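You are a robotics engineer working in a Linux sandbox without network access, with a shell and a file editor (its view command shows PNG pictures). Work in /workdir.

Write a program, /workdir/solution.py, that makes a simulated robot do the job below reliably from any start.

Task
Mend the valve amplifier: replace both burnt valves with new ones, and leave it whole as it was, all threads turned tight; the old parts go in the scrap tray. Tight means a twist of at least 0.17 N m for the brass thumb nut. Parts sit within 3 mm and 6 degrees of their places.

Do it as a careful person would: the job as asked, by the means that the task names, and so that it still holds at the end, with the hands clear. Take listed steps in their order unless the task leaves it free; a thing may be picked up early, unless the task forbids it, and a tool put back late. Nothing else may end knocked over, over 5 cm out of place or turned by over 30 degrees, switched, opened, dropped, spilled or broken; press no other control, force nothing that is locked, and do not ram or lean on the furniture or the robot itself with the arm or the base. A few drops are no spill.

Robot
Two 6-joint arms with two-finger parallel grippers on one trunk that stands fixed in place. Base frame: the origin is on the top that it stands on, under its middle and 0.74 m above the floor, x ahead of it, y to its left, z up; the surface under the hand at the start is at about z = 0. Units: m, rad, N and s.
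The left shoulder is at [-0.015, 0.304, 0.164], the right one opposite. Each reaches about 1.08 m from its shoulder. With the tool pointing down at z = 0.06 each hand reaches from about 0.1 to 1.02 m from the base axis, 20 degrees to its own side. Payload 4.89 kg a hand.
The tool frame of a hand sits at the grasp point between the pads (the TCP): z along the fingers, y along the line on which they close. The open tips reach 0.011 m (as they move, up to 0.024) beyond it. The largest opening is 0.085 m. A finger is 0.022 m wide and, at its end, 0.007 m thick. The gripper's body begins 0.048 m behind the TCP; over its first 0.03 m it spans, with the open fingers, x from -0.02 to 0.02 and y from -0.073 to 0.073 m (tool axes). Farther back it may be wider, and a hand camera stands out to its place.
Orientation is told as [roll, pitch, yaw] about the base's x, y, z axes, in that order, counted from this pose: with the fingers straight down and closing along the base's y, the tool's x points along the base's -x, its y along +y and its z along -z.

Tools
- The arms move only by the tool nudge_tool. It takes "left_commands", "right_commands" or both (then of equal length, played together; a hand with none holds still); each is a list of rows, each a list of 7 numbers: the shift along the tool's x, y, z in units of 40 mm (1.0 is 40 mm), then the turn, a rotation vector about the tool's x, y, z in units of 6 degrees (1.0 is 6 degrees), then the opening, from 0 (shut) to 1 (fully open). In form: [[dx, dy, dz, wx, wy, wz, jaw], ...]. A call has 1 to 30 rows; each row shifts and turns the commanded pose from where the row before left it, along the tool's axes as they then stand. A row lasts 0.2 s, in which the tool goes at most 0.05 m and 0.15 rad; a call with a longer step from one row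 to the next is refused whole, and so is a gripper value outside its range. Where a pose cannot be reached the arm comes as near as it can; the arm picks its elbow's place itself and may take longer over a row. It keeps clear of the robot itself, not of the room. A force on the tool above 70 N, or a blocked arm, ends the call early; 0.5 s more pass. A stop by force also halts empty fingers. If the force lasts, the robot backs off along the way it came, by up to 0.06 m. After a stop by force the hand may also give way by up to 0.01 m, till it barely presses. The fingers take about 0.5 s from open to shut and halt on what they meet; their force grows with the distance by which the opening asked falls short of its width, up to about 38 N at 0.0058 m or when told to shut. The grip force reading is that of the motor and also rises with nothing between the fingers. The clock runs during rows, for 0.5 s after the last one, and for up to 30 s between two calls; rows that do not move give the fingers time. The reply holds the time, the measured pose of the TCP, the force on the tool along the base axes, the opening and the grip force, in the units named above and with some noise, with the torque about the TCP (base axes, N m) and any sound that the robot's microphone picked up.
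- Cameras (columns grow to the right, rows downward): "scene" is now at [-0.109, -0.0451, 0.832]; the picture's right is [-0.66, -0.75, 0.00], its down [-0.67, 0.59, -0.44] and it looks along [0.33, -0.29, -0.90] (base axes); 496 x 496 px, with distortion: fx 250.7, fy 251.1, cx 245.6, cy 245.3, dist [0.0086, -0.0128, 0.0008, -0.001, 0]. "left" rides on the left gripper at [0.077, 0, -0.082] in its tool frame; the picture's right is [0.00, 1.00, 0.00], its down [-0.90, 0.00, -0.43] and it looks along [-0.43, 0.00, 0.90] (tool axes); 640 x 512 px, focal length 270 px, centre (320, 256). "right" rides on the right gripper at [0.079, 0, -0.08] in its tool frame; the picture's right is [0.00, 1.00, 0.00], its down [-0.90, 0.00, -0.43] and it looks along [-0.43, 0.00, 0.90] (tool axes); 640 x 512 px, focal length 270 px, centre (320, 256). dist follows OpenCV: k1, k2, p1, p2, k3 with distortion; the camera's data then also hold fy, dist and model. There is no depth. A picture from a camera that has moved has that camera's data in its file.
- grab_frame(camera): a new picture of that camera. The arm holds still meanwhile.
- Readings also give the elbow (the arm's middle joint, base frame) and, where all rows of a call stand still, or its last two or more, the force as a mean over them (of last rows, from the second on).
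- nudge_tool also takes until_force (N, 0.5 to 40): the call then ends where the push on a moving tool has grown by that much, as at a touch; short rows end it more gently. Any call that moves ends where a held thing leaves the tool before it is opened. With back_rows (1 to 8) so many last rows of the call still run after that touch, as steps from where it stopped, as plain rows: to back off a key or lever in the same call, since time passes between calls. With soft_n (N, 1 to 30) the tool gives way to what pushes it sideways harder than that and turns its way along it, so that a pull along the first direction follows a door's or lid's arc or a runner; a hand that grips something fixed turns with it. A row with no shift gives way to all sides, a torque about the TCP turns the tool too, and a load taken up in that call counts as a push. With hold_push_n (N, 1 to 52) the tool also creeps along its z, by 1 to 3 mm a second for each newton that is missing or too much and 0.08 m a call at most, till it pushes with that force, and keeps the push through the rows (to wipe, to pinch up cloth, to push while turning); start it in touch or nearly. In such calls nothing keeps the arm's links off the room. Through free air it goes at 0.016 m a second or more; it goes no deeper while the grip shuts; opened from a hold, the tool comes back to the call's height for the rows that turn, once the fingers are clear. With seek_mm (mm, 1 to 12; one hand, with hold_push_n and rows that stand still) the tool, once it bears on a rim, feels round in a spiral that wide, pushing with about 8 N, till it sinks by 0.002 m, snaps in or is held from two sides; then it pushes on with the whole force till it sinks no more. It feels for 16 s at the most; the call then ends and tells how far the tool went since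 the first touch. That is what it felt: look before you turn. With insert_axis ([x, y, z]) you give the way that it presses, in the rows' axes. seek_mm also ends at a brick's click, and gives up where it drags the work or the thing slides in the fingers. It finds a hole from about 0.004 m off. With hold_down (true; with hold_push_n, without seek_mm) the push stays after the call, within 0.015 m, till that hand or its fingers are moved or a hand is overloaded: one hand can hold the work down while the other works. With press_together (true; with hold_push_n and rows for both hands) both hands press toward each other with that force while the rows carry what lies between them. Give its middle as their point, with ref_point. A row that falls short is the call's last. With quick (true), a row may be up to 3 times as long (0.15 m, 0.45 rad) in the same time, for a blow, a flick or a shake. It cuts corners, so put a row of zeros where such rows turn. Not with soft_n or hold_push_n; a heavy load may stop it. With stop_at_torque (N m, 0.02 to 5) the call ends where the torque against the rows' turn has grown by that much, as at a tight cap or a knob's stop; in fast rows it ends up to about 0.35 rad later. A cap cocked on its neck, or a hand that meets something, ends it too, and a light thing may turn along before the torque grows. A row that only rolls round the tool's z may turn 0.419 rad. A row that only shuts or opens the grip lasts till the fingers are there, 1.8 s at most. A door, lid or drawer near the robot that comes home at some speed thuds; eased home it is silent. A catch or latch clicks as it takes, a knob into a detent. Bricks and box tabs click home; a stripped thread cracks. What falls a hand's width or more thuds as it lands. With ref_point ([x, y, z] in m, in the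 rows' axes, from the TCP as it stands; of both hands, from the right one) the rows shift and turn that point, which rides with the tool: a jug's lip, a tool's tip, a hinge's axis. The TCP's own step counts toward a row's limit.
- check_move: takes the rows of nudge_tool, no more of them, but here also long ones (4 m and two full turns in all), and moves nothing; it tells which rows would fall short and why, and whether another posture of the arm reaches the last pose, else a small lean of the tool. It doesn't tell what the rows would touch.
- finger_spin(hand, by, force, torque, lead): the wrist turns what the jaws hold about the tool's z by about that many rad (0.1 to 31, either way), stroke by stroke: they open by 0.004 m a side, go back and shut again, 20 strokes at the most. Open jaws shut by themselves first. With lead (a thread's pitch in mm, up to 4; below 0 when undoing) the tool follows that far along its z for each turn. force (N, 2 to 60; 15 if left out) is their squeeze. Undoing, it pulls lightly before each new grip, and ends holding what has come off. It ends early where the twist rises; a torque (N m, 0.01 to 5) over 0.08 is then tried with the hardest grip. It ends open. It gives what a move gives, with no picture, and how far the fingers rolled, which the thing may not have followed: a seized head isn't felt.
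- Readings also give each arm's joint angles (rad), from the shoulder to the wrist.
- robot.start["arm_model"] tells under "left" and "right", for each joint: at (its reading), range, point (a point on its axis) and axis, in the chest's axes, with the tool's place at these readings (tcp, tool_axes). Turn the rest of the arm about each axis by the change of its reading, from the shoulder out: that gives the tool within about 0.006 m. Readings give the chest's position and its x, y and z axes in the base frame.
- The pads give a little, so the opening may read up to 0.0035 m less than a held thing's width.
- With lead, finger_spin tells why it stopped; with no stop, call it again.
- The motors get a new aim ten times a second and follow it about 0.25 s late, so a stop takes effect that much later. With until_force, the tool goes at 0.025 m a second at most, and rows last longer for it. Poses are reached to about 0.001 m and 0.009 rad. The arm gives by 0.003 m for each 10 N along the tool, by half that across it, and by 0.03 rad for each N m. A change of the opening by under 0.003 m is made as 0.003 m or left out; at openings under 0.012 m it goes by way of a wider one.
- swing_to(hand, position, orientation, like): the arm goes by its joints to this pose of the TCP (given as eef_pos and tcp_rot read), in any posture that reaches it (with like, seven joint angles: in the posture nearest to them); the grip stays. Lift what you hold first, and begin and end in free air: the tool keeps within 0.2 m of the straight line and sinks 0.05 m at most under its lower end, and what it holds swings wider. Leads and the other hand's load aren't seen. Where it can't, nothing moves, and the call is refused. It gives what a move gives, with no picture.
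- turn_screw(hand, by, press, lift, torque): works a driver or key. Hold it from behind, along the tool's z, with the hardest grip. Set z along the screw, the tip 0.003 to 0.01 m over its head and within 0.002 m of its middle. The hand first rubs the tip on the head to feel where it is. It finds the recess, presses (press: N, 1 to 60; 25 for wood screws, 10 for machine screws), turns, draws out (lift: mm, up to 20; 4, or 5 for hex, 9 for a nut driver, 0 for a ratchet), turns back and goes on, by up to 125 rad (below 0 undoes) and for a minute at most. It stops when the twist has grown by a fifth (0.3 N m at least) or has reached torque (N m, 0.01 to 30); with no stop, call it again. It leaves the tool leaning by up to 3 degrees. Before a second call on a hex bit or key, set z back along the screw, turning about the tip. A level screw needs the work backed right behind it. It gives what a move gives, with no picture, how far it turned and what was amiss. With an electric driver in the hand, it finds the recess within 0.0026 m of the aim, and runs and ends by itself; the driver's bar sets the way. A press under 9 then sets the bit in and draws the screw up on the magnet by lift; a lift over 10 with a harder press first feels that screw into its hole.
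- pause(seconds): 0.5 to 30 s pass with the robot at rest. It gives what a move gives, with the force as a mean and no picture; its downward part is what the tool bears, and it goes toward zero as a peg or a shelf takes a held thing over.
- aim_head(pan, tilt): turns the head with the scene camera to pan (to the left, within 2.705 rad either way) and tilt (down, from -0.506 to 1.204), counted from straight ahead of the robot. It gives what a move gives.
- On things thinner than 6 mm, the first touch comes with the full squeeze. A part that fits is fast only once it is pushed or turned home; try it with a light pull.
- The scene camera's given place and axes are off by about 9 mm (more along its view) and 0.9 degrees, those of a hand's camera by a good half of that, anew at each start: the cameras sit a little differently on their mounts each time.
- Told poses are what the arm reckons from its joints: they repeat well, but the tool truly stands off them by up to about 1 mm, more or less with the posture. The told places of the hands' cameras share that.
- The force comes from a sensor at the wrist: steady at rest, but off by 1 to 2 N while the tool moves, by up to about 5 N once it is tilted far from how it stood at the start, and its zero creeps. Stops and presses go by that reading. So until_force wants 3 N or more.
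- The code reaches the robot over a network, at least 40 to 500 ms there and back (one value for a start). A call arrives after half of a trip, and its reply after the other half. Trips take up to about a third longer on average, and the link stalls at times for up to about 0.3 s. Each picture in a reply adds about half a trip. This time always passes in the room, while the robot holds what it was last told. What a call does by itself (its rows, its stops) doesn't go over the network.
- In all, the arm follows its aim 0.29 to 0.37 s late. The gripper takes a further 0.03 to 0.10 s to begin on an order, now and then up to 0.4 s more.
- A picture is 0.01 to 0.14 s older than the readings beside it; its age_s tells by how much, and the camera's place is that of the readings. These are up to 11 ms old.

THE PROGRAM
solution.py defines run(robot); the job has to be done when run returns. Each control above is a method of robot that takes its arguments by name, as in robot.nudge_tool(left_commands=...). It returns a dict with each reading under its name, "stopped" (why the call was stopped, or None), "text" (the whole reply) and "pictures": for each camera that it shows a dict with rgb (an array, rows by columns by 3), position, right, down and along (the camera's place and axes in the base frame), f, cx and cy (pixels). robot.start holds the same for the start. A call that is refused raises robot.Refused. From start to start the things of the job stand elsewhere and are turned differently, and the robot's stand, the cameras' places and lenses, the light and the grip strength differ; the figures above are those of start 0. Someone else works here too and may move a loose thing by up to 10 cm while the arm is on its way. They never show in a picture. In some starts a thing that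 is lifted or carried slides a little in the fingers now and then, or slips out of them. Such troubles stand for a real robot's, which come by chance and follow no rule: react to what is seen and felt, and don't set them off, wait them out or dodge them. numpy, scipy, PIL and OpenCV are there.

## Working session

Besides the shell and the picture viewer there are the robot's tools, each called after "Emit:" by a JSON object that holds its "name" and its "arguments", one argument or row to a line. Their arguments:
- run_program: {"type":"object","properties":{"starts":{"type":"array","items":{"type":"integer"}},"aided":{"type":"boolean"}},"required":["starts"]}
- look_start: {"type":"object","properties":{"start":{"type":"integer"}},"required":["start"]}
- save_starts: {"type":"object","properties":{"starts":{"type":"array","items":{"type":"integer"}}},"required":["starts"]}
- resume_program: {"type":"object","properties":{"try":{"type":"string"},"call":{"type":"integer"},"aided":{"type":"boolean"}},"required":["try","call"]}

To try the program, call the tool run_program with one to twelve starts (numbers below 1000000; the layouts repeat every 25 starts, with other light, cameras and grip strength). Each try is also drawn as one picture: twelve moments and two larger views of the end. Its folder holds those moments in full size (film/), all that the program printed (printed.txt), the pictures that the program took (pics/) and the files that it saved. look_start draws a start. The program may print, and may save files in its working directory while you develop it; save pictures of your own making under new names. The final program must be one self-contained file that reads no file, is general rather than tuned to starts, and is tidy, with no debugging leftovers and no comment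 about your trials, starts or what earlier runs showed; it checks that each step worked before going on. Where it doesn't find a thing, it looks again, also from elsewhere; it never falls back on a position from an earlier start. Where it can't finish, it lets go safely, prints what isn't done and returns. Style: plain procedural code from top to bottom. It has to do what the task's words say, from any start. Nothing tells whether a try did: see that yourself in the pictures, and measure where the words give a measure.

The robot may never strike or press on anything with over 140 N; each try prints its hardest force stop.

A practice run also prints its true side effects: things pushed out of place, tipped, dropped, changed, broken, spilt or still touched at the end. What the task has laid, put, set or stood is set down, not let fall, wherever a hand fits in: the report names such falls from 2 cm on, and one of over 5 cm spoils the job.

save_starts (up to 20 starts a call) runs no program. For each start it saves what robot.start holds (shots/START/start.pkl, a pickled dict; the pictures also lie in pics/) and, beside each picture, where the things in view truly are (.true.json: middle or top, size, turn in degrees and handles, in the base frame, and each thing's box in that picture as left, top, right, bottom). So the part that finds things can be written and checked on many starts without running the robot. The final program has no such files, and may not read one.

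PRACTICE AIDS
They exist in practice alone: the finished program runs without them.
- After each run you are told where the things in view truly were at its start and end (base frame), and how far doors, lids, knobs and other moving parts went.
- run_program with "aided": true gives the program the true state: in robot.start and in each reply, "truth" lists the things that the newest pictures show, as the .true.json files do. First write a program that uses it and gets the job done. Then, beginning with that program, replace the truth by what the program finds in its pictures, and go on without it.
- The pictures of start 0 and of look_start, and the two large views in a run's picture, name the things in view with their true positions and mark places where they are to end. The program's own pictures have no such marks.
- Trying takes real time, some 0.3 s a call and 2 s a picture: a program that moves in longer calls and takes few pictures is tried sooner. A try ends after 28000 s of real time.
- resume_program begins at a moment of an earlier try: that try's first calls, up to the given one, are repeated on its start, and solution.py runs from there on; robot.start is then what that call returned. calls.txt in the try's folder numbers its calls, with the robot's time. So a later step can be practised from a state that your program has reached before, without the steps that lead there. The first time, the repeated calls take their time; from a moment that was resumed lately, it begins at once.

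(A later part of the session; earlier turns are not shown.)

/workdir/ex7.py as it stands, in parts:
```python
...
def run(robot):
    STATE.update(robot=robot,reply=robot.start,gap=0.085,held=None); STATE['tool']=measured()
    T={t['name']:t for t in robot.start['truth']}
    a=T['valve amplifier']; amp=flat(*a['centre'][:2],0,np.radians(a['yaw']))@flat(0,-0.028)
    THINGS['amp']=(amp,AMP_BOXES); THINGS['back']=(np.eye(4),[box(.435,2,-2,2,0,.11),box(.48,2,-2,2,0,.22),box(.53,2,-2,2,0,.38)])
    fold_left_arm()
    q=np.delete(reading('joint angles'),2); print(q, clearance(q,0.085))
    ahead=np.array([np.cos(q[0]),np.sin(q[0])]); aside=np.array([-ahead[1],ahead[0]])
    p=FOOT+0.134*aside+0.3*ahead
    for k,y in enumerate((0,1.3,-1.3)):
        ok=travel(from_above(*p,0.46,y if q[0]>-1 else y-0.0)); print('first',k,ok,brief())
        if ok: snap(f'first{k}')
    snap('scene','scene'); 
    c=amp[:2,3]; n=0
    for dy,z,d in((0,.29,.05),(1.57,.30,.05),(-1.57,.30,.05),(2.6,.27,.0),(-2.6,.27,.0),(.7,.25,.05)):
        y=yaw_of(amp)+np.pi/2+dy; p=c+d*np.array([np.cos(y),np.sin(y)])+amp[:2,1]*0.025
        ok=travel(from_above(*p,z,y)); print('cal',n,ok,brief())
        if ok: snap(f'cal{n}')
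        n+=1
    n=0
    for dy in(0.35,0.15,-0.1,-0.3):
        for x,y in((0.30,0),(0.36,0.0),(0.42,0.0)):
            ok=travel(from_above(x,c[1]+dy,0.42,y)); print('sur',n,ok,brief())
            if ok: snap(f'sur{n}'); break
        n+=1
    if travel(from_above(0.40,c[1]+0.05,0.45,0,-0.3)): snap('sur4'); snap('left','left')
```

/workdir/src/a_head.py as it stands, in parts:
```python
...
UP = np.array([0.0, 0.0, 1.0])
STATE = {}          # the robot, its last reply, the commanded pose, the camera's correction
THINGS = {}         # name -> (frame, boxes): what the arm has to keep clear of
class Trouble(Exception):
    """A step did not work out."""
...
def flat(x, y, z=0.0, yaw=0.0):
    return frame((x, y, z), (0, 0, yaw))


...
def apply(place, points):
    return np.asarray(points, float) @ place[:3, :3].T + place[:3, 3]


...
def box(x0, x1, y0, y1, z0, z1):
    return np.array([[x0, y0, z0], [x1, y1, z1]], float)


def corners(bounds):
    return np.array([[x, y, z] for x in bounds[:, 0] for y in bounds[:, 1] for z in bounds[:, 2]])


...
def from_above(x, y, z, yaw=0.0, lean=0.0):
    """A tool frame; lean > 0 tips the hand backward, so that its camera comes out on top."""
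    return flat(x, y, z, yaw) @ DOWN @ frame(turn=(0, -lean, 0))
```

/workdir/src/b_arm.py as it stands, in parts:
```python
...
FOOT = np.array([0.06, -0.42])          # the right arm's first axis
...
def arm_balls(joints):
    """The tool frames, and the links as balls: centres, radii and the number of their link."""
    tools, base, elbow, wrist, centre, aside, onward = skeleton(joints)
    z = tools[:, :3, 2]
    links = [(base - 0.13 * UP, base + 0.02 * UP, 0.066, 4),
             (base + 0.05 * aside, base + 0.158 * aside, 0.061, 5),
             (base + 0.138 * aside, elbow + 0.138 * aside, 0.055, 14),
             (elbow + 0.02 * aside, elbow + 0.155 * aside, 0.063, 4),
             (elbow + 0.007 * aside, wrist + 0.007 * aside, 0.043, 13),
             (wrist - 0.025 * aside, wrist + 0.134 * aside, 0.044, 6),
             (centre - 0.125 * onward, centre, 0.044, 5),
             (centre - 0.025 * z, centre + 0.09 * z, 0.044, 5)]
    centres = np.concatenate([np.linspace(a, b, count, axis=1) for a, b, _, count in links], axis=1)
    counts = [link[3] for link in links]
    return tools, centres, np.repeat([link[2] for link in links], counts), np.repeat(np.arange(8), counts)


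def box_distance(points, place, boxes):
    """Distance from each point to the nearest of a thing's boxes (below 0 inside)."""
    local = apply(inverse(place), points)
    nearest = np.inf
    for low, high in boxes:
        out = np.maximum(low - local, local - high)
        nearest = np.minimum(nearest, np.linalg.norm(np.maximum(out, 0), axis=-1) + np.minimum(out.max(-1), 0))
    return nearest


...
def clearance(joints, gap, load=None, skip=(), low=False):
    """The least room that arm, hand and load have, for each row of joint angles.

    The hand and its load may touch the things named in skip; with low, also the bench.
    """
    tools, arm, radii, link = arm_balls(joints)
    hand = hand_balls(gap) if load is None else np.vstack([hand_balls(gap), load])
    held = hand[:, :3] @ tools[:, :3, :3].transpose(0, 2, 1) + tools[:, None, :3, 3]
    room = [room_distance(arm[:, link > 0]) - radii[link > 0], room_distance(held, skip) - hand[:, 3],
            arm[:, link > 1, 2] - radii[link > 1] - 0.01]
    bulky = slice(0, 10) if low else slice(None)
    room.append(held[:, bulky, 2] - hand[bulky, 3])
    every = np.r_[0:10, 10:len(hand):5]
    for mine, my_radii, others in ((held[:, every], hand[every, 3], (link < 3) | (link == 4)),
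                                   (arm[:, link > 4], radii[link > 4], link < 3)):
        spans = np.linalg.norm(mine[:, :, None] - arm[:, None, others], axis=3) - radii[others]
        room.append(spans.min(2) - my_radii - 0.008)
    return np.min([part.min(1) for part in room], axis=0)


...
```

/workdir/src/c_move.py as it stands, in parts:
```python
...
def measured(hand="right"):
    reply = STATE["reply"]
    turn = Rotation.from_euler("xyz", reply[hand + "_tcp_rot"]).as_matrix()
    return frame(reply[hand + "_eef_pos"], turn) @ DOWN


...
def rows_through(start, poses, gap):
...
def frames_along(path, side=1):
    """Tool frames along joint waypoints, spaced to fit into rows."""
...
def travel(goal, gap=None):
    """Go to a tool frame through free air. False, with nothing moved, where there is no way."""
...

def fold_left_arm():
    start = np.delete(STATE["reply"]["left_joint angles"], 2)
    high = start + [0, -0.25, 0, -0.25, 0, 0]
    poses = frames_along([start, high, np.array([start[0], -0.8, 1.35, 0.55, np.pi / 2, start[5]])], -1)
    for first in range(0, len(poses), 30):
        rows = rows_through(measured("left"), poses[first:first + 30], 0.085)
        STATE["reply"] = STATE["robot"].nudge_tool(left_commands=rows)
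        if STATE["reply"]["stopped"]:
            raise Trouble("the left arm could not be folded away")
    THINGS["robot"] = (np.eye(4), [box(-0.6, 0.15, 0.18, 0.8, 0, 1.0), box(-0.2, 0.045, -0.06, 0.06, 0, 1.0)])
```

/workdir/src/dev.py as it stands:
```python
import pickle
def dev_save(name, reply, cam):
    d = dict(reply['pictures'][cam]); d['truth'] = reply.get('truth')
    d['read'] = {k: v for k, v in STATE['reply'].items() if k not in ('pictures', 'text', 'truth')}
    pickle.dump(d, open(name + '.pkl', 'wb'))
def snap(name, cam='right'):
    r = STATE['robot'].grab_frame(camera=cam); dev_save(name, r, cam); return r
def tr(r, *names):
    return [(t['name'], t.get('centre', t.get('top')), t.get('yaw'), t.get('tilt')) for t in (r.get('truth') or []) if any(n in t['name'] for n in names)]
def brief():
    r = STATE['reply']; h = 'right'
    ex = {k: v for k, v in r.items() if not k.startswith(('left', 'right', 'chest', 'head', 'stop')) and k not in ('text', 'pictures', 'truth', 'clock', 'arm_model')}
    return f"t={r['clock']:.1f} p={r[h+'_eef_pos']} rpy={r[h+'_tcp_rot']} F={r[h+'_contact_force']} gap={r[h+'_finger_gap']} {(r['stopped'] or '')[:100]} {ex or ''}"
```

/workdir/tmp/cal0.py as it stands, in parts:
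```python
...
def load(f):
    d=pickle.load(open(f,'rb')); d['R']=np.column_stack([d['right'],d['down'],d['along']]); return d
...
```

Emit:
{"name": "run_program", "arguments": {
  "starts": [1]
}}

```text
start 1: the program ran to its end; ended at 4 s after 1 calls; force stops 0; side effects: none; picture: runs/011_start1/film.png
truly, at the start (base frame, m): valve amplifier middle [0.223, -0.65, 0.086], turned -85.0 degrees; valve cage middle [0.195, -0.652, 0.117], turned -85.0 degrees; valve middle [0.303, -0.885, 0.015], turned 90.0 degrees; valve middle [0.406, -0.836, 0.015], turned -50.0 degrees; brass thumb nut middle [0.189, -0.574, 0.165], turned -85.0 degrees; brass thumb nut middle [0.201, -0.73, 0.165], turned -85.0 degrees; scrap tray top [0.225, -0.337, 0.004], turned -58.0 degrees; tape machine leaflet middle [0.648, 0.16, 0.218], turned -90.0 degrees; valve holder middle [0.296, -0.83, 0.011], turned -90.0 degrees; white mini plug middle [0.321, -0.945, 0.006], turned 90.0 degrees; white mini plug middle [0.321, -0.985, 0.006], turned 90.0 degrees; blue mini plug middle [0.321, -1.025, 0.006], turned 90.0 degrees; empty gold reel middle [0.468, -0.102, 0.013], turned -90.0 degrees; tape machine middle [0.381, 0.16, 0.063], turned -90.0 degrees; blue mini plug middle [0.321, -1.065, 0.006], turned 90.0 degrees; guide roller middle [0.361, -0.05, 0.009], turned -90.0 degrees
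truly, at the end (base frame, m): valve amplifier middle [0.223, -0.65, 0.086], turned -85.0 degrees; valve cage middle [0.195, -0.652, 0.117], turned -85.0 degrees; valve middle [0.303, -0.885, 0.015], turned 90.0 degrees; valve middle [0.406, -0.836, 0.015], turned -50.0 degrees; brass thumb nut middle [0.189, -0.574, 0.165], turned -85.0 degrees; brass thumb nut middle [0.201, -0.73, 0.165], turned -85.0 degrees; scrap tray top [0.225, -0.337, 0.004], turned -58.0 degrees; valve holder middle [0.296, -0.83, 0.011], turned -90.0 degrees; white mini plug middle [0.321, -0.945, 0.006], turned 90.0 degrees; white mini plug middle [0.321, -0.985, 0.006], turned 90.0 degrees; blue mini plug middle [0.321, -1.025, 0.006], turned 90.0 degrees; blue mini plug middle [0.321, -1.065, 0.006], turned 90.0 degrees; green mini plug middle [0.321, -1.105, 0.006], turned 90.0 degrees
clock: 4.3
left_eef_pos: [0.0751, 0.2505, 0.5729]
left_tcp_rot: [0.0, 0.0, 0.005]
left_contact_force: [0.3, -0.6, -0.1]
left_ft_torque: [0.08, 0.05, 0.02]
left_finger_gap: 0.0853
left_grip_force: 0.1
left_joint angles: [0.574, -0.611, 0.0, 1.299, 0.688, 1.571, 0.581]
left_elbow: [-0.1492, 0.547, 0.512]
right_eef_pos: [0.2073, -0.9227, 0.3865]
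right_tcp_rot: [0.0, 0.0, 0.0]
right_contact_force: [0.3, 1.0, -0.7]
right_ft_torque: [-0.15, 0.04, -0.02]
right_finger_gap: 0.0853
right_grip_force: 0.1
right_joint angles: [-1.545, 0.038, 0.0, 1.429, 1.468, 1.571, -1.545]
right_elbow: [0.067, -0.436, 0.5892]
left joints allow a turn about the tool's z of: [3.665, -2.443]
the left forearm leant on something, up to 77 N
chest position: [0.0, -0.0002, 0.164]
chest axes: [[1.0, 0.0001, 0.0], [-0.0001, 1.0, 0.0004], [0.0, -0.0004, 1.0]]
head pan, tilt: [-0.805, 0.859]
hardest press of base, trunk or arm so far: 76 N
stops so far: 1
stopped in row 19 (left hand): the arm was blocked (forearm on something outside); the commanded pose is now the measured one
```

View /workdir/runs/011_start1/film.png

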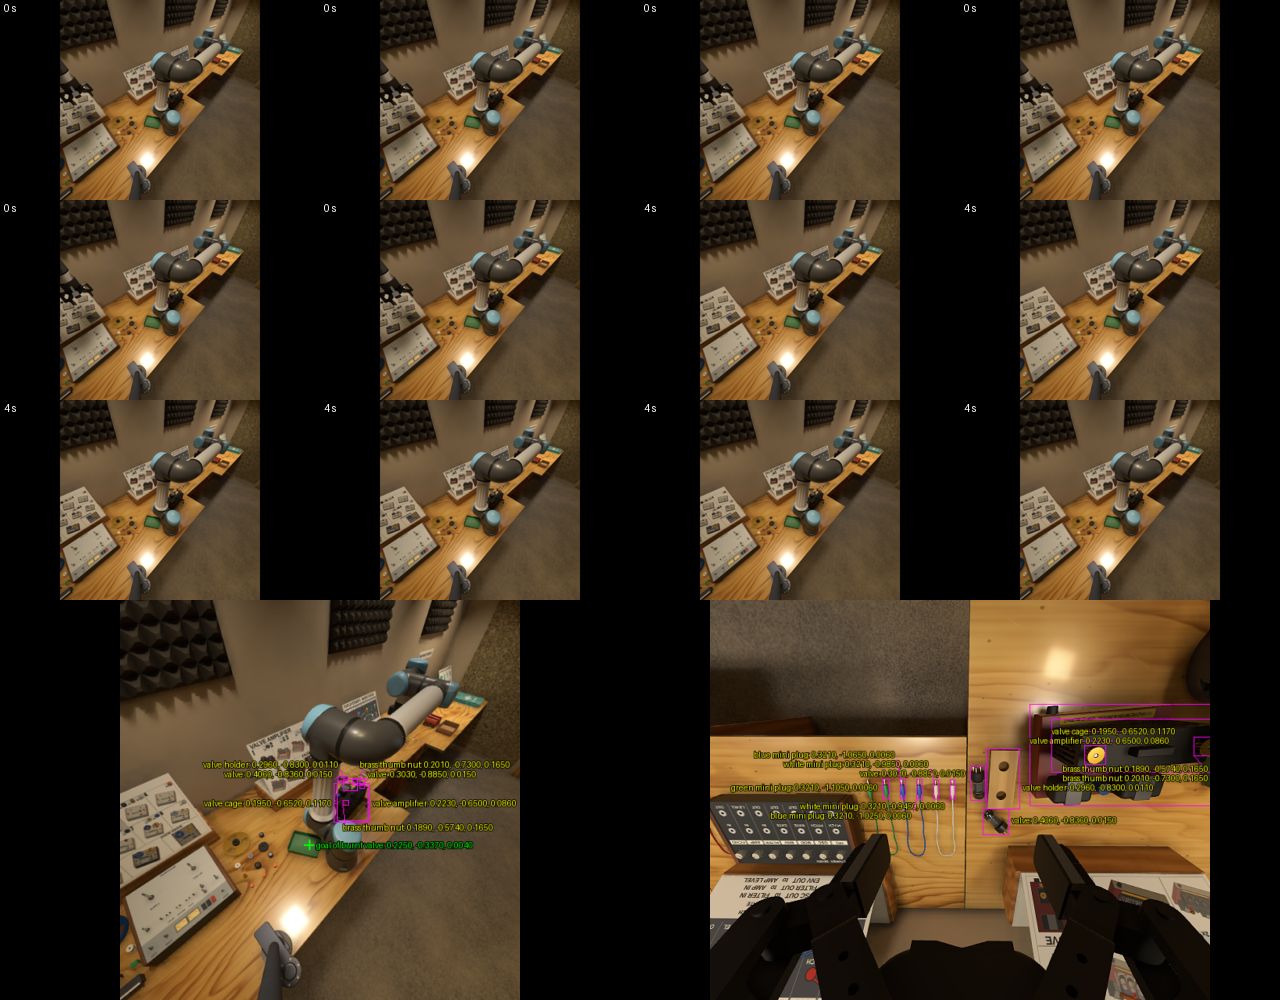

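```bash
cd /workdir && ls runs/011_start1/film; python3 - <<'E'
import pickle,numpy as np
for s in range(25):
    d=pickle.load(open(f'shots/{s}/start.pkl','rb'))
    p=d['pictures']['scene']
    print(s,np.round(p['position'],3),d['head pan, tilt'] if 'head pan, tilt' in d else None)
print(d.keys())
E
```

```text
00_0s.png
01_0s.png
02_0s.png
03_0s.png
04_0s.png
05_0s.png
06_4s.png
07_4s.png
08_4s.png
09_4s.png
10_4s.png
11_4s.png
0 [-0.109 -0.045  0.832] [-0.724, 1.11]
1 [-0.1   -0.062  0.852] [-0.805, 0.859]
2 [-0.103 -0.072  0.86 ] [-0.897, 0.759]
3 [-0.096 -0.019  0.831] [-0.284, 1.133]
4 [-0.095 -0.013  0.831] [-0.202, 1.133]
5 [-0.107 -0.052  0.838] [-0.777, 1.033]
6 [-0.106 -0.027  0.826] [-0.459, 1.201]
7 [-0.097 -0.022  0.831] [-0.333, 1.127]
8 [-0.1   -0.03   0.831] [-0.461, 1.121]
9 [-0.096 -0.02   0.832] [-0.3, 1.117]
10 [-0.095 -0.024  0.833] [-0.347, 1.096]
11 [-0.108 -0.053  0.837] [-0.799, 1.035]
12 [-0.096 -0.023  0.832] [-0.347, 1.115]
13 [-0.112 -0.051  0.834] [-0.815, 1.086]
14 [-0.116 -0.072  0.849] [-1.016, 0.887]
15 [-0.097 -0.033  0.835] [-0.485, 1.068]
16 [-0.115 -0.074  0.852] [-1.028, 0.848]
17 [-0.087 -0.017  0.838] [-0.232, 1.021]
18 [-0.094 -0.019  0.832] [-0.283, 1.107]
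19 [-0.098 -0.045  0.84 ] [-0.621, 1.002]
20 [-0.098 -0.039  0.837] [-0.553, 1.044]
21 [-0.091 -0.02   0.835] [-0.281, 1.068]
22 [-0.096 -0.021  0.831] [-0.312, 1.124]
23 [-0.105 -0.062  0.847] [-0.843, 0.909]
24 [-0.099 -0.038  0.833] [-0.562, 1.075]
dict_keys(['stopped', 'text', 'clock', 'left_eef_pos', 'left_tcp_rot', 'left_contact_force', 'left_ft_torque', 'left_finger_gap', 'left_grip_force', 'left_joint angles', 'left_elbow', 'right_eef_pos', 'right_tcp_rot', 'right_contact_force', 'right_ft_torque', 'right_finger_gap', 'right_grip_force', 'right_joint angles', 'right_elbow', 'chest position', 'chest axes', 'head pan, tilt', 'pictures', 'arm_model'])
```

```bash
cd /workdir && cat > ex8.py <<'E'
def run(robot):
    STATE.update(robot=robot,reply=robot.start,gap=0.085,held=None); STATE['tool']=measured()
    for k,(p,t) in enumerate(((1.5,0.3),(0.8,0.2),(-0.8,0.1),(-1.7,0.3))):
        robot.aim_head(pan=p,tilt=t); snap(f'h{k}','scene')
E
cat src/a_head.py src/b_arm.py src/c_move.py src/dev.py ex8.py > solution.py
```

```text
(no output)
```

Emit:
{"name": "run_program", "arguments": {
  "starts": [1,0],
  "aided": true
}}

```text
start 1: the program ran to its end; ended at 11 s after 8 calls; force stops 0; side effects: none; picture: runs/012_start1/film.png
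truly, at the start (base frame, m): valve amplifier middle [0.223, -0.65, 0.086], turned -85.0 degrees; valve cage middle [0.195, -0.652, 0.117], turned -85.0 degrees; valve middle [0.303, -0.885, 0.015], turned 90.0 degrees; valve middle [0.406, -0.836, 0.015], turned -50.0 degrees; brass thumb nut middle [0.189, -0.574, 0.165], turned -85.0 degrees; brass thumb nut middle [0.201, -0.73, 0.165], turned -85.0 degrees; scrap tray top [0.225, -0.337, 0.004], turned -58.0 degrees; tape machine leaflet middle [0.648, 0.16, 0.218], turned -90.0 degrees; valve holder middle [0.296, -0.83, 0.011], turned -90.0 degrees; white mini plug middle [0.321, -0.945, 0.006], turned 90.0 degrees; white mini plug middle [0.321, -0.985, 0.006], turned 90.0 degrees; blue mini plug middle [0.321, -1.025, 0.006], turned 90.0 degrees; empty gold reel middle [0.468, -0.102, 0.013], turned -90.0 degrees; tape machine middle [0.381, 0.16, 0.063], turned -90.0 degrees; blue mini plug middle [0.321, -1.065, 0.006], turned 90.0 degrees; guide roller middle [0.361, -0.05, 0.009], turned -90.0 degrees
truly, at the end (base frame, m): valve amplifier middle [0.223, -0.65, 0.086], turned -85.0 degrees; valve cage middle [0.195, -0.652, 0.117], turned -85.0 degrees; valve middle [0.303, -0.885, 0.015], turned 90.0 degrees; valve middle [0.406, -0.836, 0.015], turned -50.0 degrees; brass thumb nut middle [0.189, -0.574, 0.165], turned -85.0 degrees; brass thumb nut middle [0.201, -0.73, 0.165], turned -85.0 degrees; tape machine leaflet middle [0.648, 0.16, 0.218], turned -90.0 degrees; valve holder middle [0.296, -0.83, 0.011], turned -90.0 degrees; white mini plug middle [0.321, -0.945, 0.006], turned 90.0 degrees; white mini plug middle [0.321, -0.985, 0.006], turned 90.0 degrees; blue mini plug middle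 [0.321, -1.025, 0.006], turned 90.0 degrees; empty gold reel middle [0.468, -0.102, 0.013], turned -90.0 degrees; tape machine middle [0.381, 0.16, 0.063], turned -90.0 degrees; blue mini plug middle [0.321, -1.065, 0.006], turned 90.0 degrees; guide roller middle [0.361, -0.05, 0.009], turned -90.0 degrees; reel nut middle [0.361, -0.115, 0.007], turned -90.0 degrees

start 0: the program ran to its end; ended at 9 s after 8 calls; force stops 0; side effects: none; picture: runs/012_start0/film.png
truly, at the start (base frame, m): valve amplifier middle [0.262, -0.31, 0.086], turned -73.0 degrees; valve cage middle [0.235, -0.319, 0.117], turned -73.0 degrees; valve middle [0.228, -0.527, 0.015], turned -108.0 degrees; valve middle [0.287, -0.648, 0.015], turned 41.0 degrees; brass thumb nut middle [0.212, -0.244, 0.165], turned -73.0 degrees; brass thumb nut middle [0.258, -0.393, 0.165], turned -73.0 degrees; scrap tray top [0.182, -0.069, 0.004], turned -84.0 degrees; amplifier leaflet middle [0.535, -0.325, 0.233], turned -90.0 degrees; tape machine knob middle [0.371, 0.035, 0.009], turned -90.0 degrees; empty gold reel middle [0.418, 0.148, 0.013], turned -90.0 degrees; reel platter middle [0.311, 0.065, 0.006], turned -90.0 degrees
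truly, at the end (base frame, m): valve amplifier middle [0.262, -0.31, 0.086], turned -73.0 degrees; valve cage middle [0.235, -0.319, 0.117], turned -73.0 degrees; valve middle [0.228, -0.527, 0.015], turned -108.0 degrees; valve middle [0.287, -0.648, 0.015], turned 41.0 degrees; brass thumb nut middle [0.212, -0.244, 0.165], turned -73.0 degrees; brass thumb nut middle [0.258, -0.393, 0.165], turned -73.0 degrees; scrap tray top [0.182, -0.069, 0.004], turned -84.0 degrees; amplifier leaflet middle [0.535, -0.325, 0.233], turned -90.0 degrees; tape machine knob middle [0.371, 0.035, 0.009], turned -90.0 degrees; empty gold reel middle [0.418, 0.148, 0.013], turned -90.0 degrees; reel platter middle [0.311, 0.065, 0.006], turned -90.0 degrees
```

```bash
cd /workdir && ls runs/012_start1/pics && cat tmp/tile.py && python3 tmp/tile.py tmp/a.png 4 0.8 runs/012_start1/pics/*scene.png runs/012_start0/pics/*scene.png
```

```text
000_left.json
000_left.png
000_right.json
000_right.png
000_scene.json
000_scene.png
002_scene.json
002_scene.png
004_scene.json
004_scene.png
006_scene.json
006_scene.png
008_scene.json
008_scene.png
import sys, cv2, numpy as np
out=sys.argv[1]; cols=int(sys.argv[2]); sc=float(sys.argv[3]); ims=[]
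for f in sys.argv[4:]:
    crop=None
    if '@' in f: f,c=f.split('@'); crop=[int(v) for v in c.split(',')]
    im=cv2.imread(f)
    if crop: im=im[crop[1]:crop[3],crop[0]:crop[2]]
    im=cv2.resize(im,None,fx=sc,fy=sc,interpolation=cv2.INTER_CUBIC if sc>1 else cv2.INTER_AREA)
    cv2.putText(im,'/'.join(f.split('/')[-2:])[:-4],(3,14),0,0.45,(0,255,255),1)
    ims.append(im)
H=max(i.shape[0] for i in ims); W=max(i.shape[1] for i in ims)
ims=[cv2.copyMakeBorder(i,0,H-i.shape[0],0,W-i.shape[1],0) for i in ims]
while len(ims)%cols: ims.append(ims[0]*0)
cv2.imwrite(out,np.vstack([np.hstack(ims[i:i+cols]) for i in range(0,len(ims),cols)]))
```

View /workdir/tmp/a.png

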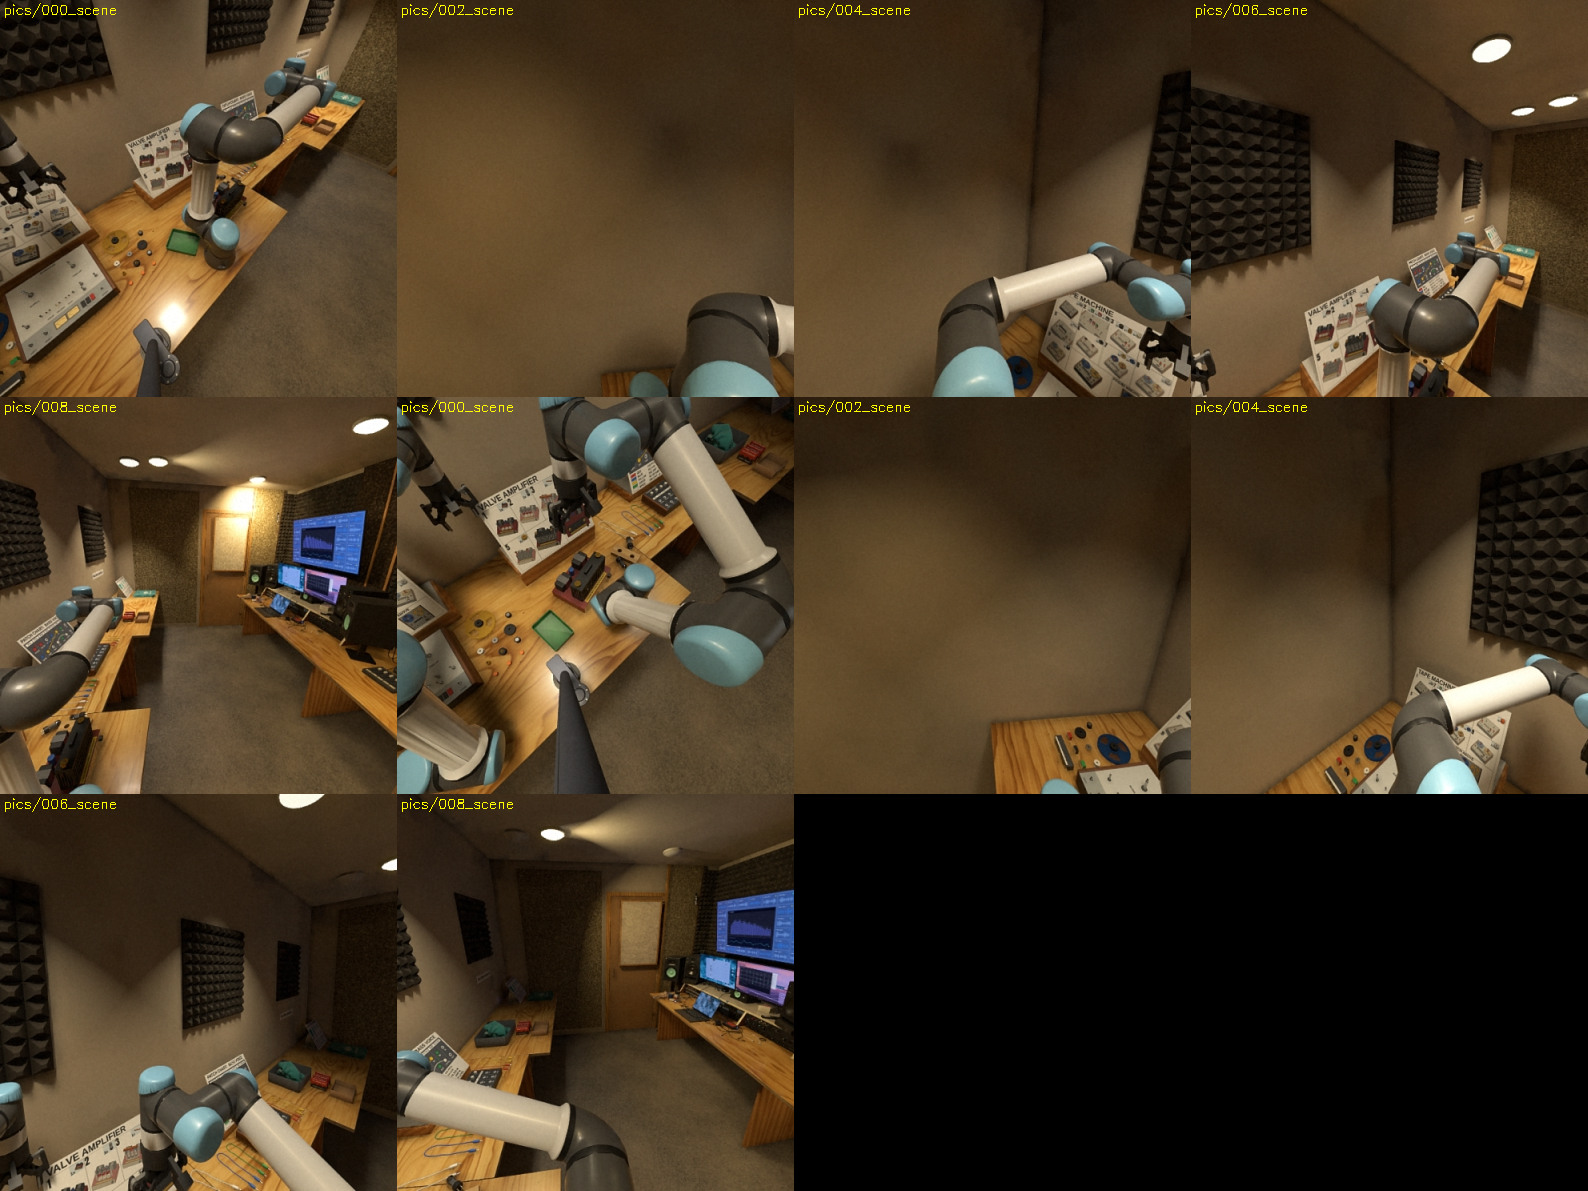

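```bash
cd /workdir && python3 - <<'E'
s=open('src/c_move.py').read()
i=s.index('def fold_left_arm')
s=s[:i]+'''def fold_left_arm():
    """Stand the left arm upright over its own foot, where it is out of the way."""
    start = np.delete(STATE["reply"]["left_joint angles"], 2)
    upright = np.array([start[0], 0.0, 0.45, 0.45, np.pi / 2, start[5]])
    poses = frames_along([start, upright], -1)
    for first in range(0, len(poses), 30):
        rows = rows_through(measured("left"), poses[first:first + 30], 0.085)
        STATE["reply"] = STATE["robot"].nudge_tool(left_commands=rows)
        if STATE["reply"]["stopped"]:
            raise Trouble("the left arm could not be folded away")
    x, y, z = measured("left")[:3, 3]
    THINGS["robot"] = (np.eye(4), [box(-0.2, 0.15, 0.19, 0.8, 0, 1.1), box(-0.2, 0.045, -0.06, 0.06, 0, 1.0),
                                   box(x - 0.12, x + 0.09, y - 0.09, 0.8, z - 0.03, 1.1)])


'''
open('src/c_move.py','w').write(s)
s=open('src/a_head.py').read()
s=s.replace('"""A tool frame; lean > 0 tips the hand backward, so that its camera comes out on top."""','"""A tool frame whose camera looks toward yaw; with lean > 0 the fingers point that way too."""')
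open('src/a_head.py','w').write(s)
s=open('ex7.py').read()
s=s.replace("    for dy,z,d in((0,.29,.05)","    for k,y in enumerate((0,1.4,-1.4)):\n        ok=travel(from_above(*(c+amp[:2,1]*0.05),0.44,y)); print('high',k,ok)\n        if ok: snap(f'high{k}')\n    for dy,z,d in((0,.29,.05)")
s=s.replace("print('first',k,ok,brief())","print('first',k,ok)").replace("print('cal',n,ok,brief())","print('cal',n,ok)").replace("; print('sur',n,ok,brief())","")
s=s.replace("    if travel(from_above(0.40,c[1]+0.05,0.45,0,-0.3)): snap('sur4'); snap('left','left')\n","")
s=s.replace("((0,.29,.05),(1.57,.30,.05),(-1.57,.30,.05),(2.6,.27,.0),(-2.6,.27,.0),(.7,.25,.05))","((0,.25,.05),(1.57,.28,.05),(-1.57,.28,.05),(2.6,.25,.0),(-2.6,.25,.0))").replace("for dy in(0.35,0.15,-0.1,-0.3)","for dy in(0.27,-0.24)")
s=s.replace("(0,1.3,-1.3)","(0,-1.3)")
open('ex7.py','w').write(s)
E
cat ex7.py; cat src/a_head.py src/b_arm.py src/c_move.py src/dev.py ex7.py > solution.py
```

```text
CLUTTER_HEIGHT=0.035
def clutter_distance(p): return np.zeros(p.shape[:-1])
AMP_BOXES=[box(-.12,.12,-.05,.12,0,.055),box(-.098,.098,.064,.116,.055,.108),box(-.095,.095,-.027,.027,.055,.16),box(-.091,.091,-.013,.013,.16,.18)]
def run(robot):
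    STATE.update(robot=robot,reply=robot.start,gap=0.085,held=None); STATE['tool']=measured()
    T={t['name']:t for t in robot.start['truth']}
    a=T['valve amplifier']; amp=flat(*a['centre'][:2],0,np.radians(a['yaw']))@flat(0,-0.028)
    THINGS['amp']=(amp,AMP_BOXES); THINGS['back']=(np.eye(4),[box(.435,2,-2,2,0,.11),box(.48,2,-2,2,0,.22),box(.53,2,-2,2,0,.38)])
    fold_left_arm()
    q=np.delete(reading('joint angles'),2); print(q, clearance(q,0.085))
    ahead=np.array([np.cos(q[0]),np.sin(q[0])]); aside=np.array([-ahead[1],ahead[0]])
    p=FOOT+0.134*aside+0.3*ahead
    for k,y in enumerate((0,-1.3)):
        ok=travel(from_above(*p,0.46,y if q[0]>-1 else y-0.0)); print('first',k,ok)
        if ok: snap(f'first{k}')
    snap('scene','scene'); 
    c=amp[:2,3]; n=0
    for k,y in enumerate((0,1.4,-1.4)):
        ok=travel(from_above(*(c+amp[:2,1]*0.05),0.44,y)); print('high',k,ok)
        if ok: snap(f'high{k}')
    for dy,z,d in((0,.25,.05),(1.57,.28,.05),(-1.57,.28,.05),(2.6,.25,.0),(-2.6,.25,.0)):
        y=yaw_of(amp)+np.pi/2+dy; p=c+d*np.array([np.cos(y),np.sin(y)])+amp[:2,1]*0.025
        ok=travel(from_above(*p,z,y)); print('cal',n,ok)
        if ok: snap(f'cal{n}')
        n+=1
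    n=0
    for dy in(0.27,-0.24):
        for x,y in((0.30,0),(0.36,0.0),(0.42,0.0)):
            ok=travel(from_above(x,c[1]+dy,0.42,y))
            if ok: snap(f'sur{n}'); break
        n+=1
```

Emit:
{"name": "run_program", "arguments": {
  "starts": [1,2,3,4,5,6],
  "aided": true
}}

```text
start 1: the program ran to its end; ended at 54 s after 24 calls; force stops 0; side effects: none; picture: runs/013_start1/film.png
truly, at the start (base frame, m): valve amplifier middle [0.223, -0.65, 0.086], turned -85.0 degrees; valve cage middle [0.195, -0.652, 0.117], turned -85.0 degrees; valve middle [0.303, -0.885, 0.015], turned 90.0 degrees; valve middle [0.406, -0.836, 0.015], turned -50.0 degrees; brass thumb nut middle [0.189, -0.574, 0.165], turned -85.0 degrees; brass thumb nut middle [0.201, -0.73, 0.165], turned -85.0 degrees; scrap tray top [0.225, -0.337, 0.004], turned -58.0 degrees; tape machine leaflet middle [0.648, 0.16, 0.218], turned -90.0 degrees; valve holder middle [0.296, -0.83, 0.011], turned -90.0 degrees; white mini plug middle [0.321, -0.945, 0.006], turned 90.0 degrees; white mini plug middle [0.321, -0.985, 0.006], turned 90.0 degrees; blue mini plug middle [0.321, -1.025, 0.006], turned 90.0 degrees; empty gold reel middle [0.468, -0.102, 0.013], turned -90.0 degrees; tape machine middle [0.381, 0.16, 0.063], turned -90.0 degrees; blue mini plug middle [0.321, -1.065, 0.006], turned 90.0 degrees; guide roller middle [0.361, -0.05, 0.009], turned -90.0 degrees
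truly, at the end (base frame, m): valve amplifier middle [0.223, -0.65, 0.086], turned -85.0 degrees; valve cage middle [0.195, -0.652, 0.117], turned -85.0 degrees; valve middle [0.303, -0.885, 0.015], turned 90.0 degrees; valve middle [0.406, -0.836, 0.015], turned -50.0 degrees; brass thumb nut middle [0.189, -0.574, 0.165], turned -85.0 degrees; brass thumb nut middle [0.201, -0.73, 0.165], turned -85.0 degrees; scrap tray top [0.225, -0.337, 0.004], turned -58.0 degrees; valve holder middle [0.296, -0.83, 0.011], turned -90.0 degrees; white mini plug middle [0.321, -0.945, 0.006], turned 90.0 degrees; white mini plug middle [0.321, -0.985, 0.006], turned 90.0 degrees; blue mini plug middle [0.321, -1.025, 0.006], turned 90.0 degrees; white synth lead middle [0.439, -0.965, 0.002]; blue mini plug middle [0.321, -1.065, 0.006], turned 90.0 degrees
[-1.545  0.038  1.431  1.47   1.571 -1.545] [0.068]
first 0 True
first 1 True
high 0 True
high 1 True
high 2 True
cal 0 True
cal 1 False
cal 2 True
cal 3 True
cal 4 True

start 2: the program ran to its end; ended at 59 s after 27 calls; force stops 0; side effects: none; picture: runs/013_start2/film.png
truly, at the start (base frame, m): valve amplifier middle [0.228, -0.656, 0.086], turned -52.0 degrees; valve cage middle [0.206, -0.673, 0.117], turned -52.0 degrees; valve middle [0.185, -0.892, 0.015], turned 159.0 degrees; valve middle [0.206, -0.673, 0.099], turned -52.0 degrees; valve middle [0.396, -0.874, 0.015], turned 90.0 degrees; brass thumb nut middle [0.158, -0.612, 0.165], turned -52.0 degrees; brass thumb nut middle [0.255, -0.734, 0.165], turned -52.0 degrees; burnt valve middle [0.179, -0.639, 0.099], turned -52.0 degrees; burnt valve middle [0.234, -0.708, 0.099], turned -52.0 degrees; scrap tray top [0.308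, -0.366, 0.004], turned -97.0 degrees; tape machine leaflet middle [0.598, 0.11, 0.218], turned -90.0 degrees; empty gold reel middle [0.418, -0.152, 0.013], turned -90.0 degrees; amplifier leaflet middle [0.535, -0.625, 0.233], turned -90.0 degrees; tape machine middle [0.331, 0.11, 0.063], turned -90.0 degrees
truly, at the end (base frame, m): valve amplifier middle [0.228, -0.656, 0.086], turned -52.0 degrees; valve cage middle [0.206, -0.673, 0.117], turned -52.0 degrees; valve middle [0.185, -0.892, 0.015], turned 159.0 degrees; valve middle [0.396, -0.874, 0.015], turned 90.0 degrees; brass thumb nut middle [0.158, -0.612, 0.165], turned -52.0 degrees; brass thumb nut middle [0.255, -0.734, 0.165], turned -52.0 degrees; scrap tray top [0.308, -0.366, 0.004], turned -97.0 degrees; valve holder middle [0.283, -0.893, 0.011], turned -89.0 degrees; white mini plug middle [0.271, -0.995, 0.006], turned 90.0 degrees; white mini plug middle [0.271, -1.035, 0.006], turned 90.0 degrees; amplifier leaflet middle [0.535, -0.625, 0.233], turned -90.0 degrees; white synth lead middle [0.389, -1.015, 0.002]; blue mini plug middle [0.271, -1.075, 0.006], turned 90.0 degrees
[-1.545 -0.229  1.522  1.295  1.571 -1.545] [0.06272959]
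first 0 True
first 1 True
high 0 True
high 1 True
high 2 True
cal 0 True
cal 1 True
cal 2 True
cal 3 True
cal 4 True

start 3: the program ran to its end; ended at 55 s after 25 calls; force stops 0; side effects: none; picture: runs/013_start3/film.png
truly, at the start (base frame, m): valve amplifier middle [0.218, -0.141, 0.086], turned -86.0 degrees; valve cage middle [0.19, -0.142, 0.117], turned -86.0 degrees; valve middle [0.347, -0.324, 0.015], turned 63.0 degrees; valve middle [0.168, -0.304, 0.015], turned -143.0 degrees; brass thumb nut middle [0.185, -0.065, 0.165], turned -86.0 degrees; brass thumb nut middle [0.195, -0.22, 0.165], turned -86.0 degrees; scrap tray top [0.292, 0.073, 0.004], turned -79.0 degrees; amplifier leaflet middle [0.585, -0.175, 0.233], turned -90.0 degrees; valve holder middle [0.296, -0.43, 0.011], turned -90.0 degrees
truly, at the end (base frame, m): valve amplifier middle [0.218, -0.141, 0.086], turned -86.0 degrees; valve cage middle [0.19, -0.142, 0.117], turned -86.0 degrees; valve middle [0.347, -0.324, 0.015], turned 63.0 degrees; valve middle [0.168, -0.304, 0.015], turned -143.0 degrees; brass thumb nut middle [0.185, -0.065, 0.165], turned -86.0 degrees; brass thumb nut middle [0.195, -0.22, 0.165], turned -86.0 degrees; scrap tray top [0.292, 0.073, 0.004], turned -79.0 degrees; amplifier leaflet middle [0.585, -0.175, 0.233], turned -90.0 degrees; valve holder middle [0.296, -0.43, 0.011], turned -90.0 degrees; white mini plug middle [0.321, -0.545, 0.006], turned 90.0 degrees
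[-0.11  -0.752  1.899  1.147  1.574 -0.11 ] [0.0344039]
first 0 True
first 1 True
high 0 True
high 1 True
high 2 True
cal 0 True
cal 1 True
cal 2 True
cal 3 True
cal 4 False

start 4: the program ran to its end; ended at 58 s after 25 calls; force stops 0; side effects: amp cage is still touched; picture: runs/013_start4/film.png
truly, at the start (base frame, m): valve amplifier middle [0.236, -0.183, 0.086], turned -87.0 degrees; valve cage middle [0.208, -0.184, 0.117], turned -87.0 degrees; valve middle [0.42, -0.339, 0.015], turned -109.0 degrees; valve middle [0.418, -0.276, 0.015], turned -127.0 degrees; brass thumb nut middle [0.204, -0.106, 0.165], turned -87.0 degrees; brass thumb nut middle [0.211, -0.262, 0.165], turned -87.0 degrees; scrap tray top [0.176, 0.046, 0.004], turned -95.0 degrees; amplifier leaflet middle [0.585, -0.175, 0.233], turned -90.0 degrees; valve holder middle [0.296, -0.43, 0.011], turned -90.0 degrees
truly, at the end (base frame, m): valve amplifier middle [0.239, -0.186, 0.086], turned -85.0 degrees; valve cage middle [0.212, -0.189, 0.117], turned -85.0 degrees; valve middle [0.42, -0.339, 0.015], turned -109.0 degrees; valve middle [0.418, -0.276, 0.015], turned -127.0 degrees; brass thumb nut middle [0.204, -0.111, 0.165], turned -85.0 degrees; brass thumb nut middle [0.219, -0.266, 0.165], turned -85.0 degrees; scrap tray top [0.176, 0.046, 0.004], turned -95.0 degrees; amplifier leaflet middle [0.585, -0.175, 0.233], turned -90.0 degrees; valve holder middle [0.296, -0.43, 0.011], turned -90.0 degrees; white synth lead middle [0.439, -0.565, 0.002]; white mini plug middle [0.321, -0.545, 0.006], turned 90.0 degrees
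[-0.209 -0.531  1.717  1.19   1.571 -0.208] [0.03142269]
first 0 True
first 1 True
high 0 True
high 1 True
high 2 True
cal 0 True
cal 1 True
cal 2 True
cal 3 True
cal 4 False

start 5: the program ran to its end; ended at 47 s after 24 calls; force stops 0; side effects: none; picture: runs/013_start5/film.png
truly, at the start (base frame, m): valve amplifier middle [0.256, -0.613, 0.086], turned -48.0 degrees; valve cage middle [0.236, -0.631, 0.117], turned -48.0 degrees; valve middle [0.405, -0.847, 0.015], turned 169.0 degrees; valve middle [0.278, -0.916, 0.015], turned -116.0 degrees; brass thumb nut middle [0.184, -0.573, 0.165], turned -48.0 degrees; brass thumb nut middle [0.287, -0.69, 0.165], turned -48.0 degrees; burnt valve middle [0.265, -0.664, 0.099], turned -48.0 degrees; scrap tray top [0.281, -0.325, 0.004], turned -83.0 degrees; valve holder middle [0.296, -0.83, 0.011], turned -90.0 degrees; white mini plug middle [0.321, -0.945, 0.006], turned 90.0 degrees; white mini plug middle [0.321, -0.985, 0.006], turned 90.0 degrees; white synth lead middle [0.439, -0.965, 0.002]; blue mini plug middle [0.321, -1.025, 0.006], turned 90.0 degrees; blue mini plug middle [0.321, -1.065, 0.006], turned 90.0 degrees; blue synth lead middle [0.44, -1.045, 0.002]; green mini plug middle [0.321, -1.105, 0.006], turned 90.0 degrees
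truly, at the end (base frame, m): valve amplifier middle [0.256, -0.613, 0.086], turned -48.0 degrees; valve cage middle [0.236, -0.631, 0.117], turned -48.0 degrees; valve middle [0.405, -0.847, 0.015], turned 169.0 degrees; valve middle [0.236, -0.631, 0.099], turned -48.0 degrees; valve middle [0.278, -0.916, 0.015], turned -116.0 degrees; brass thumb nut middle [0.184, -0.573, 0.165], turned -48.0 degrees; brass thumb nut middle [0.287, -0.69, 0.165], turned -48.0 degrees; burnt valve middle [0.206, -0.598, 0.099], turned -48.0 degrees; burnt valve middle [0.265, -0.664, 0.099], turned -48.0 degrees; scrap tray top [0.281, -0.325, 0.004], turned -83.0 degrees; valve holder middle [0.296, -0.83, 0.011], turned -90.0 degrees; white mini plug middle [0.321, -0.945, 0.006], turned 90.0 degrees; white mini plug middle [0.321, -0.985, 0.006], turned 90.0 degrees; blue mini plug middle [0.321, -1.025, 0.006], turned 90.0 degrees
[-1.262  0.108  1.386  1.494  1.569 -1.262] [0.068]
first 0 True
first 1 True
high 0 True
high 1 True
high 2 True
cal 0 True
cal 1 False
cal 2 True
cal 3 True
cal 4 True

start 6: the program ran to its end; ended at 58 s after 23 calls; force stops 0; side effects: none; picture: runs/013_start6/film.png
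truly, at the start (base frame, m): valve amplifier middle [0.216, -0.193, 0.086], turned -97.0 degrees; valve cage middle [0.189, -0.19, 0.117], turned -97.0 degrees; valve middle [0.402, -0.283, 0.015], turned -178.0 degrees; valve middle [0.28, -0.393, 0.015], turned 59.0 degrees; brass thumb nut middle [0.198, -0.112, 0.165], turned -97.0 degrees; brass thumb nut middle [0.179, -0.267, 0.165], turned -97.0 degrees; burnt valve middle [0.194, -0.146, 0.099], turned -97.0 degrees; scrap tray top [0.275, 0.039, 0.004], turned -76.0 degrees; amplifier leaflet middle [0.585, -0.225, 0.233], turned -90.0 degrees
truly, at the end (base frame, m): valve amplifier middle [0.216, -0.193, 0.086], turned -97.0 degrees; valve cage middle [0.189, -0.19, 0.117], turned -97.0 degrees; valve middle [0.402, -0.283, 0.015], turned -178.0 degrees; valve middle [0.28, -0.393, 0.015], turned 59.0 degrees; brass thumb nut middle [0.198, -0.112, 0.165], turned -97.0 degrees; brass thumb nut middle [0.179, -0.267, 0.165], turned -97.0 degrees; burnt valve middle [0.194, -0.146, 0.099], turned -97.0 degrees; scrap tray top [0.275, 0.039, 0.004], turned -76.0 degrees; tape machine knob middle [0.421, 0.135, 0.009], turned -90.0 degrees; amplifier leaflet middle [0.585, -0.225, 0.233], turned -90.0 degrees; reel platter middle [0.361, 0.165, 0.006], turned -90.0 degrees; tape machine knob middle [0.301, 0.165, 0.009], turned -90.0 degrees; scrap tray middle [0.275, 0.039, 0.016], turned -76.0 degrees; reel nut middle [0.361, 0.235, 0.007], turned -90.0 degrees; empty gold reel middle [0.468, 0.248, 0.013], turned -90.0 degrees
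[ 0.009 -0.065  1.41   1.346  1.571  0.009] [0.03048716]
first 0 True
first 1 True
high 0 True
high 1 True
high 2 True
cal 0 True
cal 1 True
cal 2 True
cal 3 True
cal 4 False
```

```bash
cd /workdir && cat > tmp/base.py <<'E'
import pickle,glob,os,sys
for f in ('a_head','b_arm','c_move'): exec(open(f'/workdir/src/{f}.py').read())
np.set_printoptions(precision=4,suppress=True,linewidth=200)
def L(f): return pickle.load(open(f,'rb'))
E
python3 - <<'E'
exec(open('tmp/base.py').read())
for n in ('sur0','sur1'):
    d=L(f'runs/013_start4/{n}.pkl'); q=np.delete(d['read']['right_joint angles'],2); print(q,d['read']['right_eef_pos'], d['read']['stopped'], [k for k in d['read'] if 'press' in k or 'lean' in k])
    T={t['name']:t for t in d['truth']}
    print([ (t['name'],t['centre'],t.get('yaw')) for t in d['truth'] if 'cage' in t['name'] or 'nut' in t['name']])
c=T['valve cage']; n=[np.array(t['centre']) for t in d['truth'] if 'thumb' in t['name']]
u=(n[1]-n[0]); print(u); yaw=np.arctan2(u[1],u[0])
amp=flat(*c['centre'][:2],0,yaw)
P=apply(amp,corners(box(-.095,.095,-.027,.027,.159,.159)))[::2,:2]-FOOT
h=q[0]; print('ahead,aside of cage corners',P@np.array([[np.cos(h),np.sin(h)],[-np.sin(h),np.cos(h)]]).T)
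E
```

```text
[0.735 0.298 1.035 1.332 1.574 0.737] [0.42, 0.0849, 0.4205] None []
[('valve cage', [0.208, -0.184, 0.117], -87.0), ('brass thumb nut', [0.204, -0.106, 0.165], -87.0), ('brass thumb nut', [0.211, -0.262, 0.165], -87.0)]
[-0.396 -0.353  1.674  1.323  1.569 -0.398] [0.4191, -0.4248, 0.4179] None ['the right upper arm leant on something, up to 26 N']
[('valve cage', [0.212, -0.189, 0.117], -85.0), ('brass thumb nut', [0.204, -0.111, 0.165], -85.0), ('brass thumb nut', [0.219, -0.266, 0.165], -85.0)]
[ 0.015 -0.155  0.   ]
ahead,aside of cage corners [[-0.0176  0.3427]
 [ 0.03    0.3682]
 [ 0.0723  0.1753]
 [ 0.1198  0.2008]]
```

```bash
cd /workdir && python3 - <<'E'
s=open('src/b_arm.py').read()
old=s[s.index("    links = [(base - 0.13"):s.index("def box_distance")]
new='''    ahead = np.cross(aside, UP)
    links = [(base - 0.13 * UP, base + 0.02 * UP, 0.066, 4),
             (base + 0.05 * aside, base + 0.145 * aside, 0.075, 5),
             (base + 0.138 * aside, elbow + 0.138 * aside, 0.062, 14),
             (elbow + 0.02 * aside, elbow + 0.155 * aside, 0.07, 4),
             (elbow + 0.007 * aside, wrist + 0.007 * aside, 0.047, 13),
             (wrist - 0.025 * aside, wrist + 0.134 * aside, 0.05, 6),
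             (centre - 0.125 * onward, centre, 0.05, 5),
             (centre - 0.025 * z, centre + 0.085 * z, 0.047, 5)]
    rim = base + 0.186 * aside
    links += [(rim + 0.046 * spoke, rim - 0.046 * spoke, 0.03, 2)
              for spoke in (ahead, UP, 0.707 * (ahead + UP), 0.707 * (ahead - UP))]
    centres = np.concatenate([np.linspace(a, b, count, axis=1) for a, b, _, count in links], axis=1)
    counts = [link[3] for link in links]
    numbers = [*range(8), 1, 1, 1, 1]
    return tools, centres, np.repeat([link[2] for link in links], counts), np.repeat(numbers, counts)


'''
s=s.replace(old,new).replace("room.append(spans.min(2) - my_radii - 0.008)","room.append(spans.min(2) - my_radii)")
open('src/b_arm.py','w').write(s)
E
cat src/a_head.py src/b_arm.py src/c_move.py src/dev.py ex7.py > solution.py
```

```text
(no output)
```

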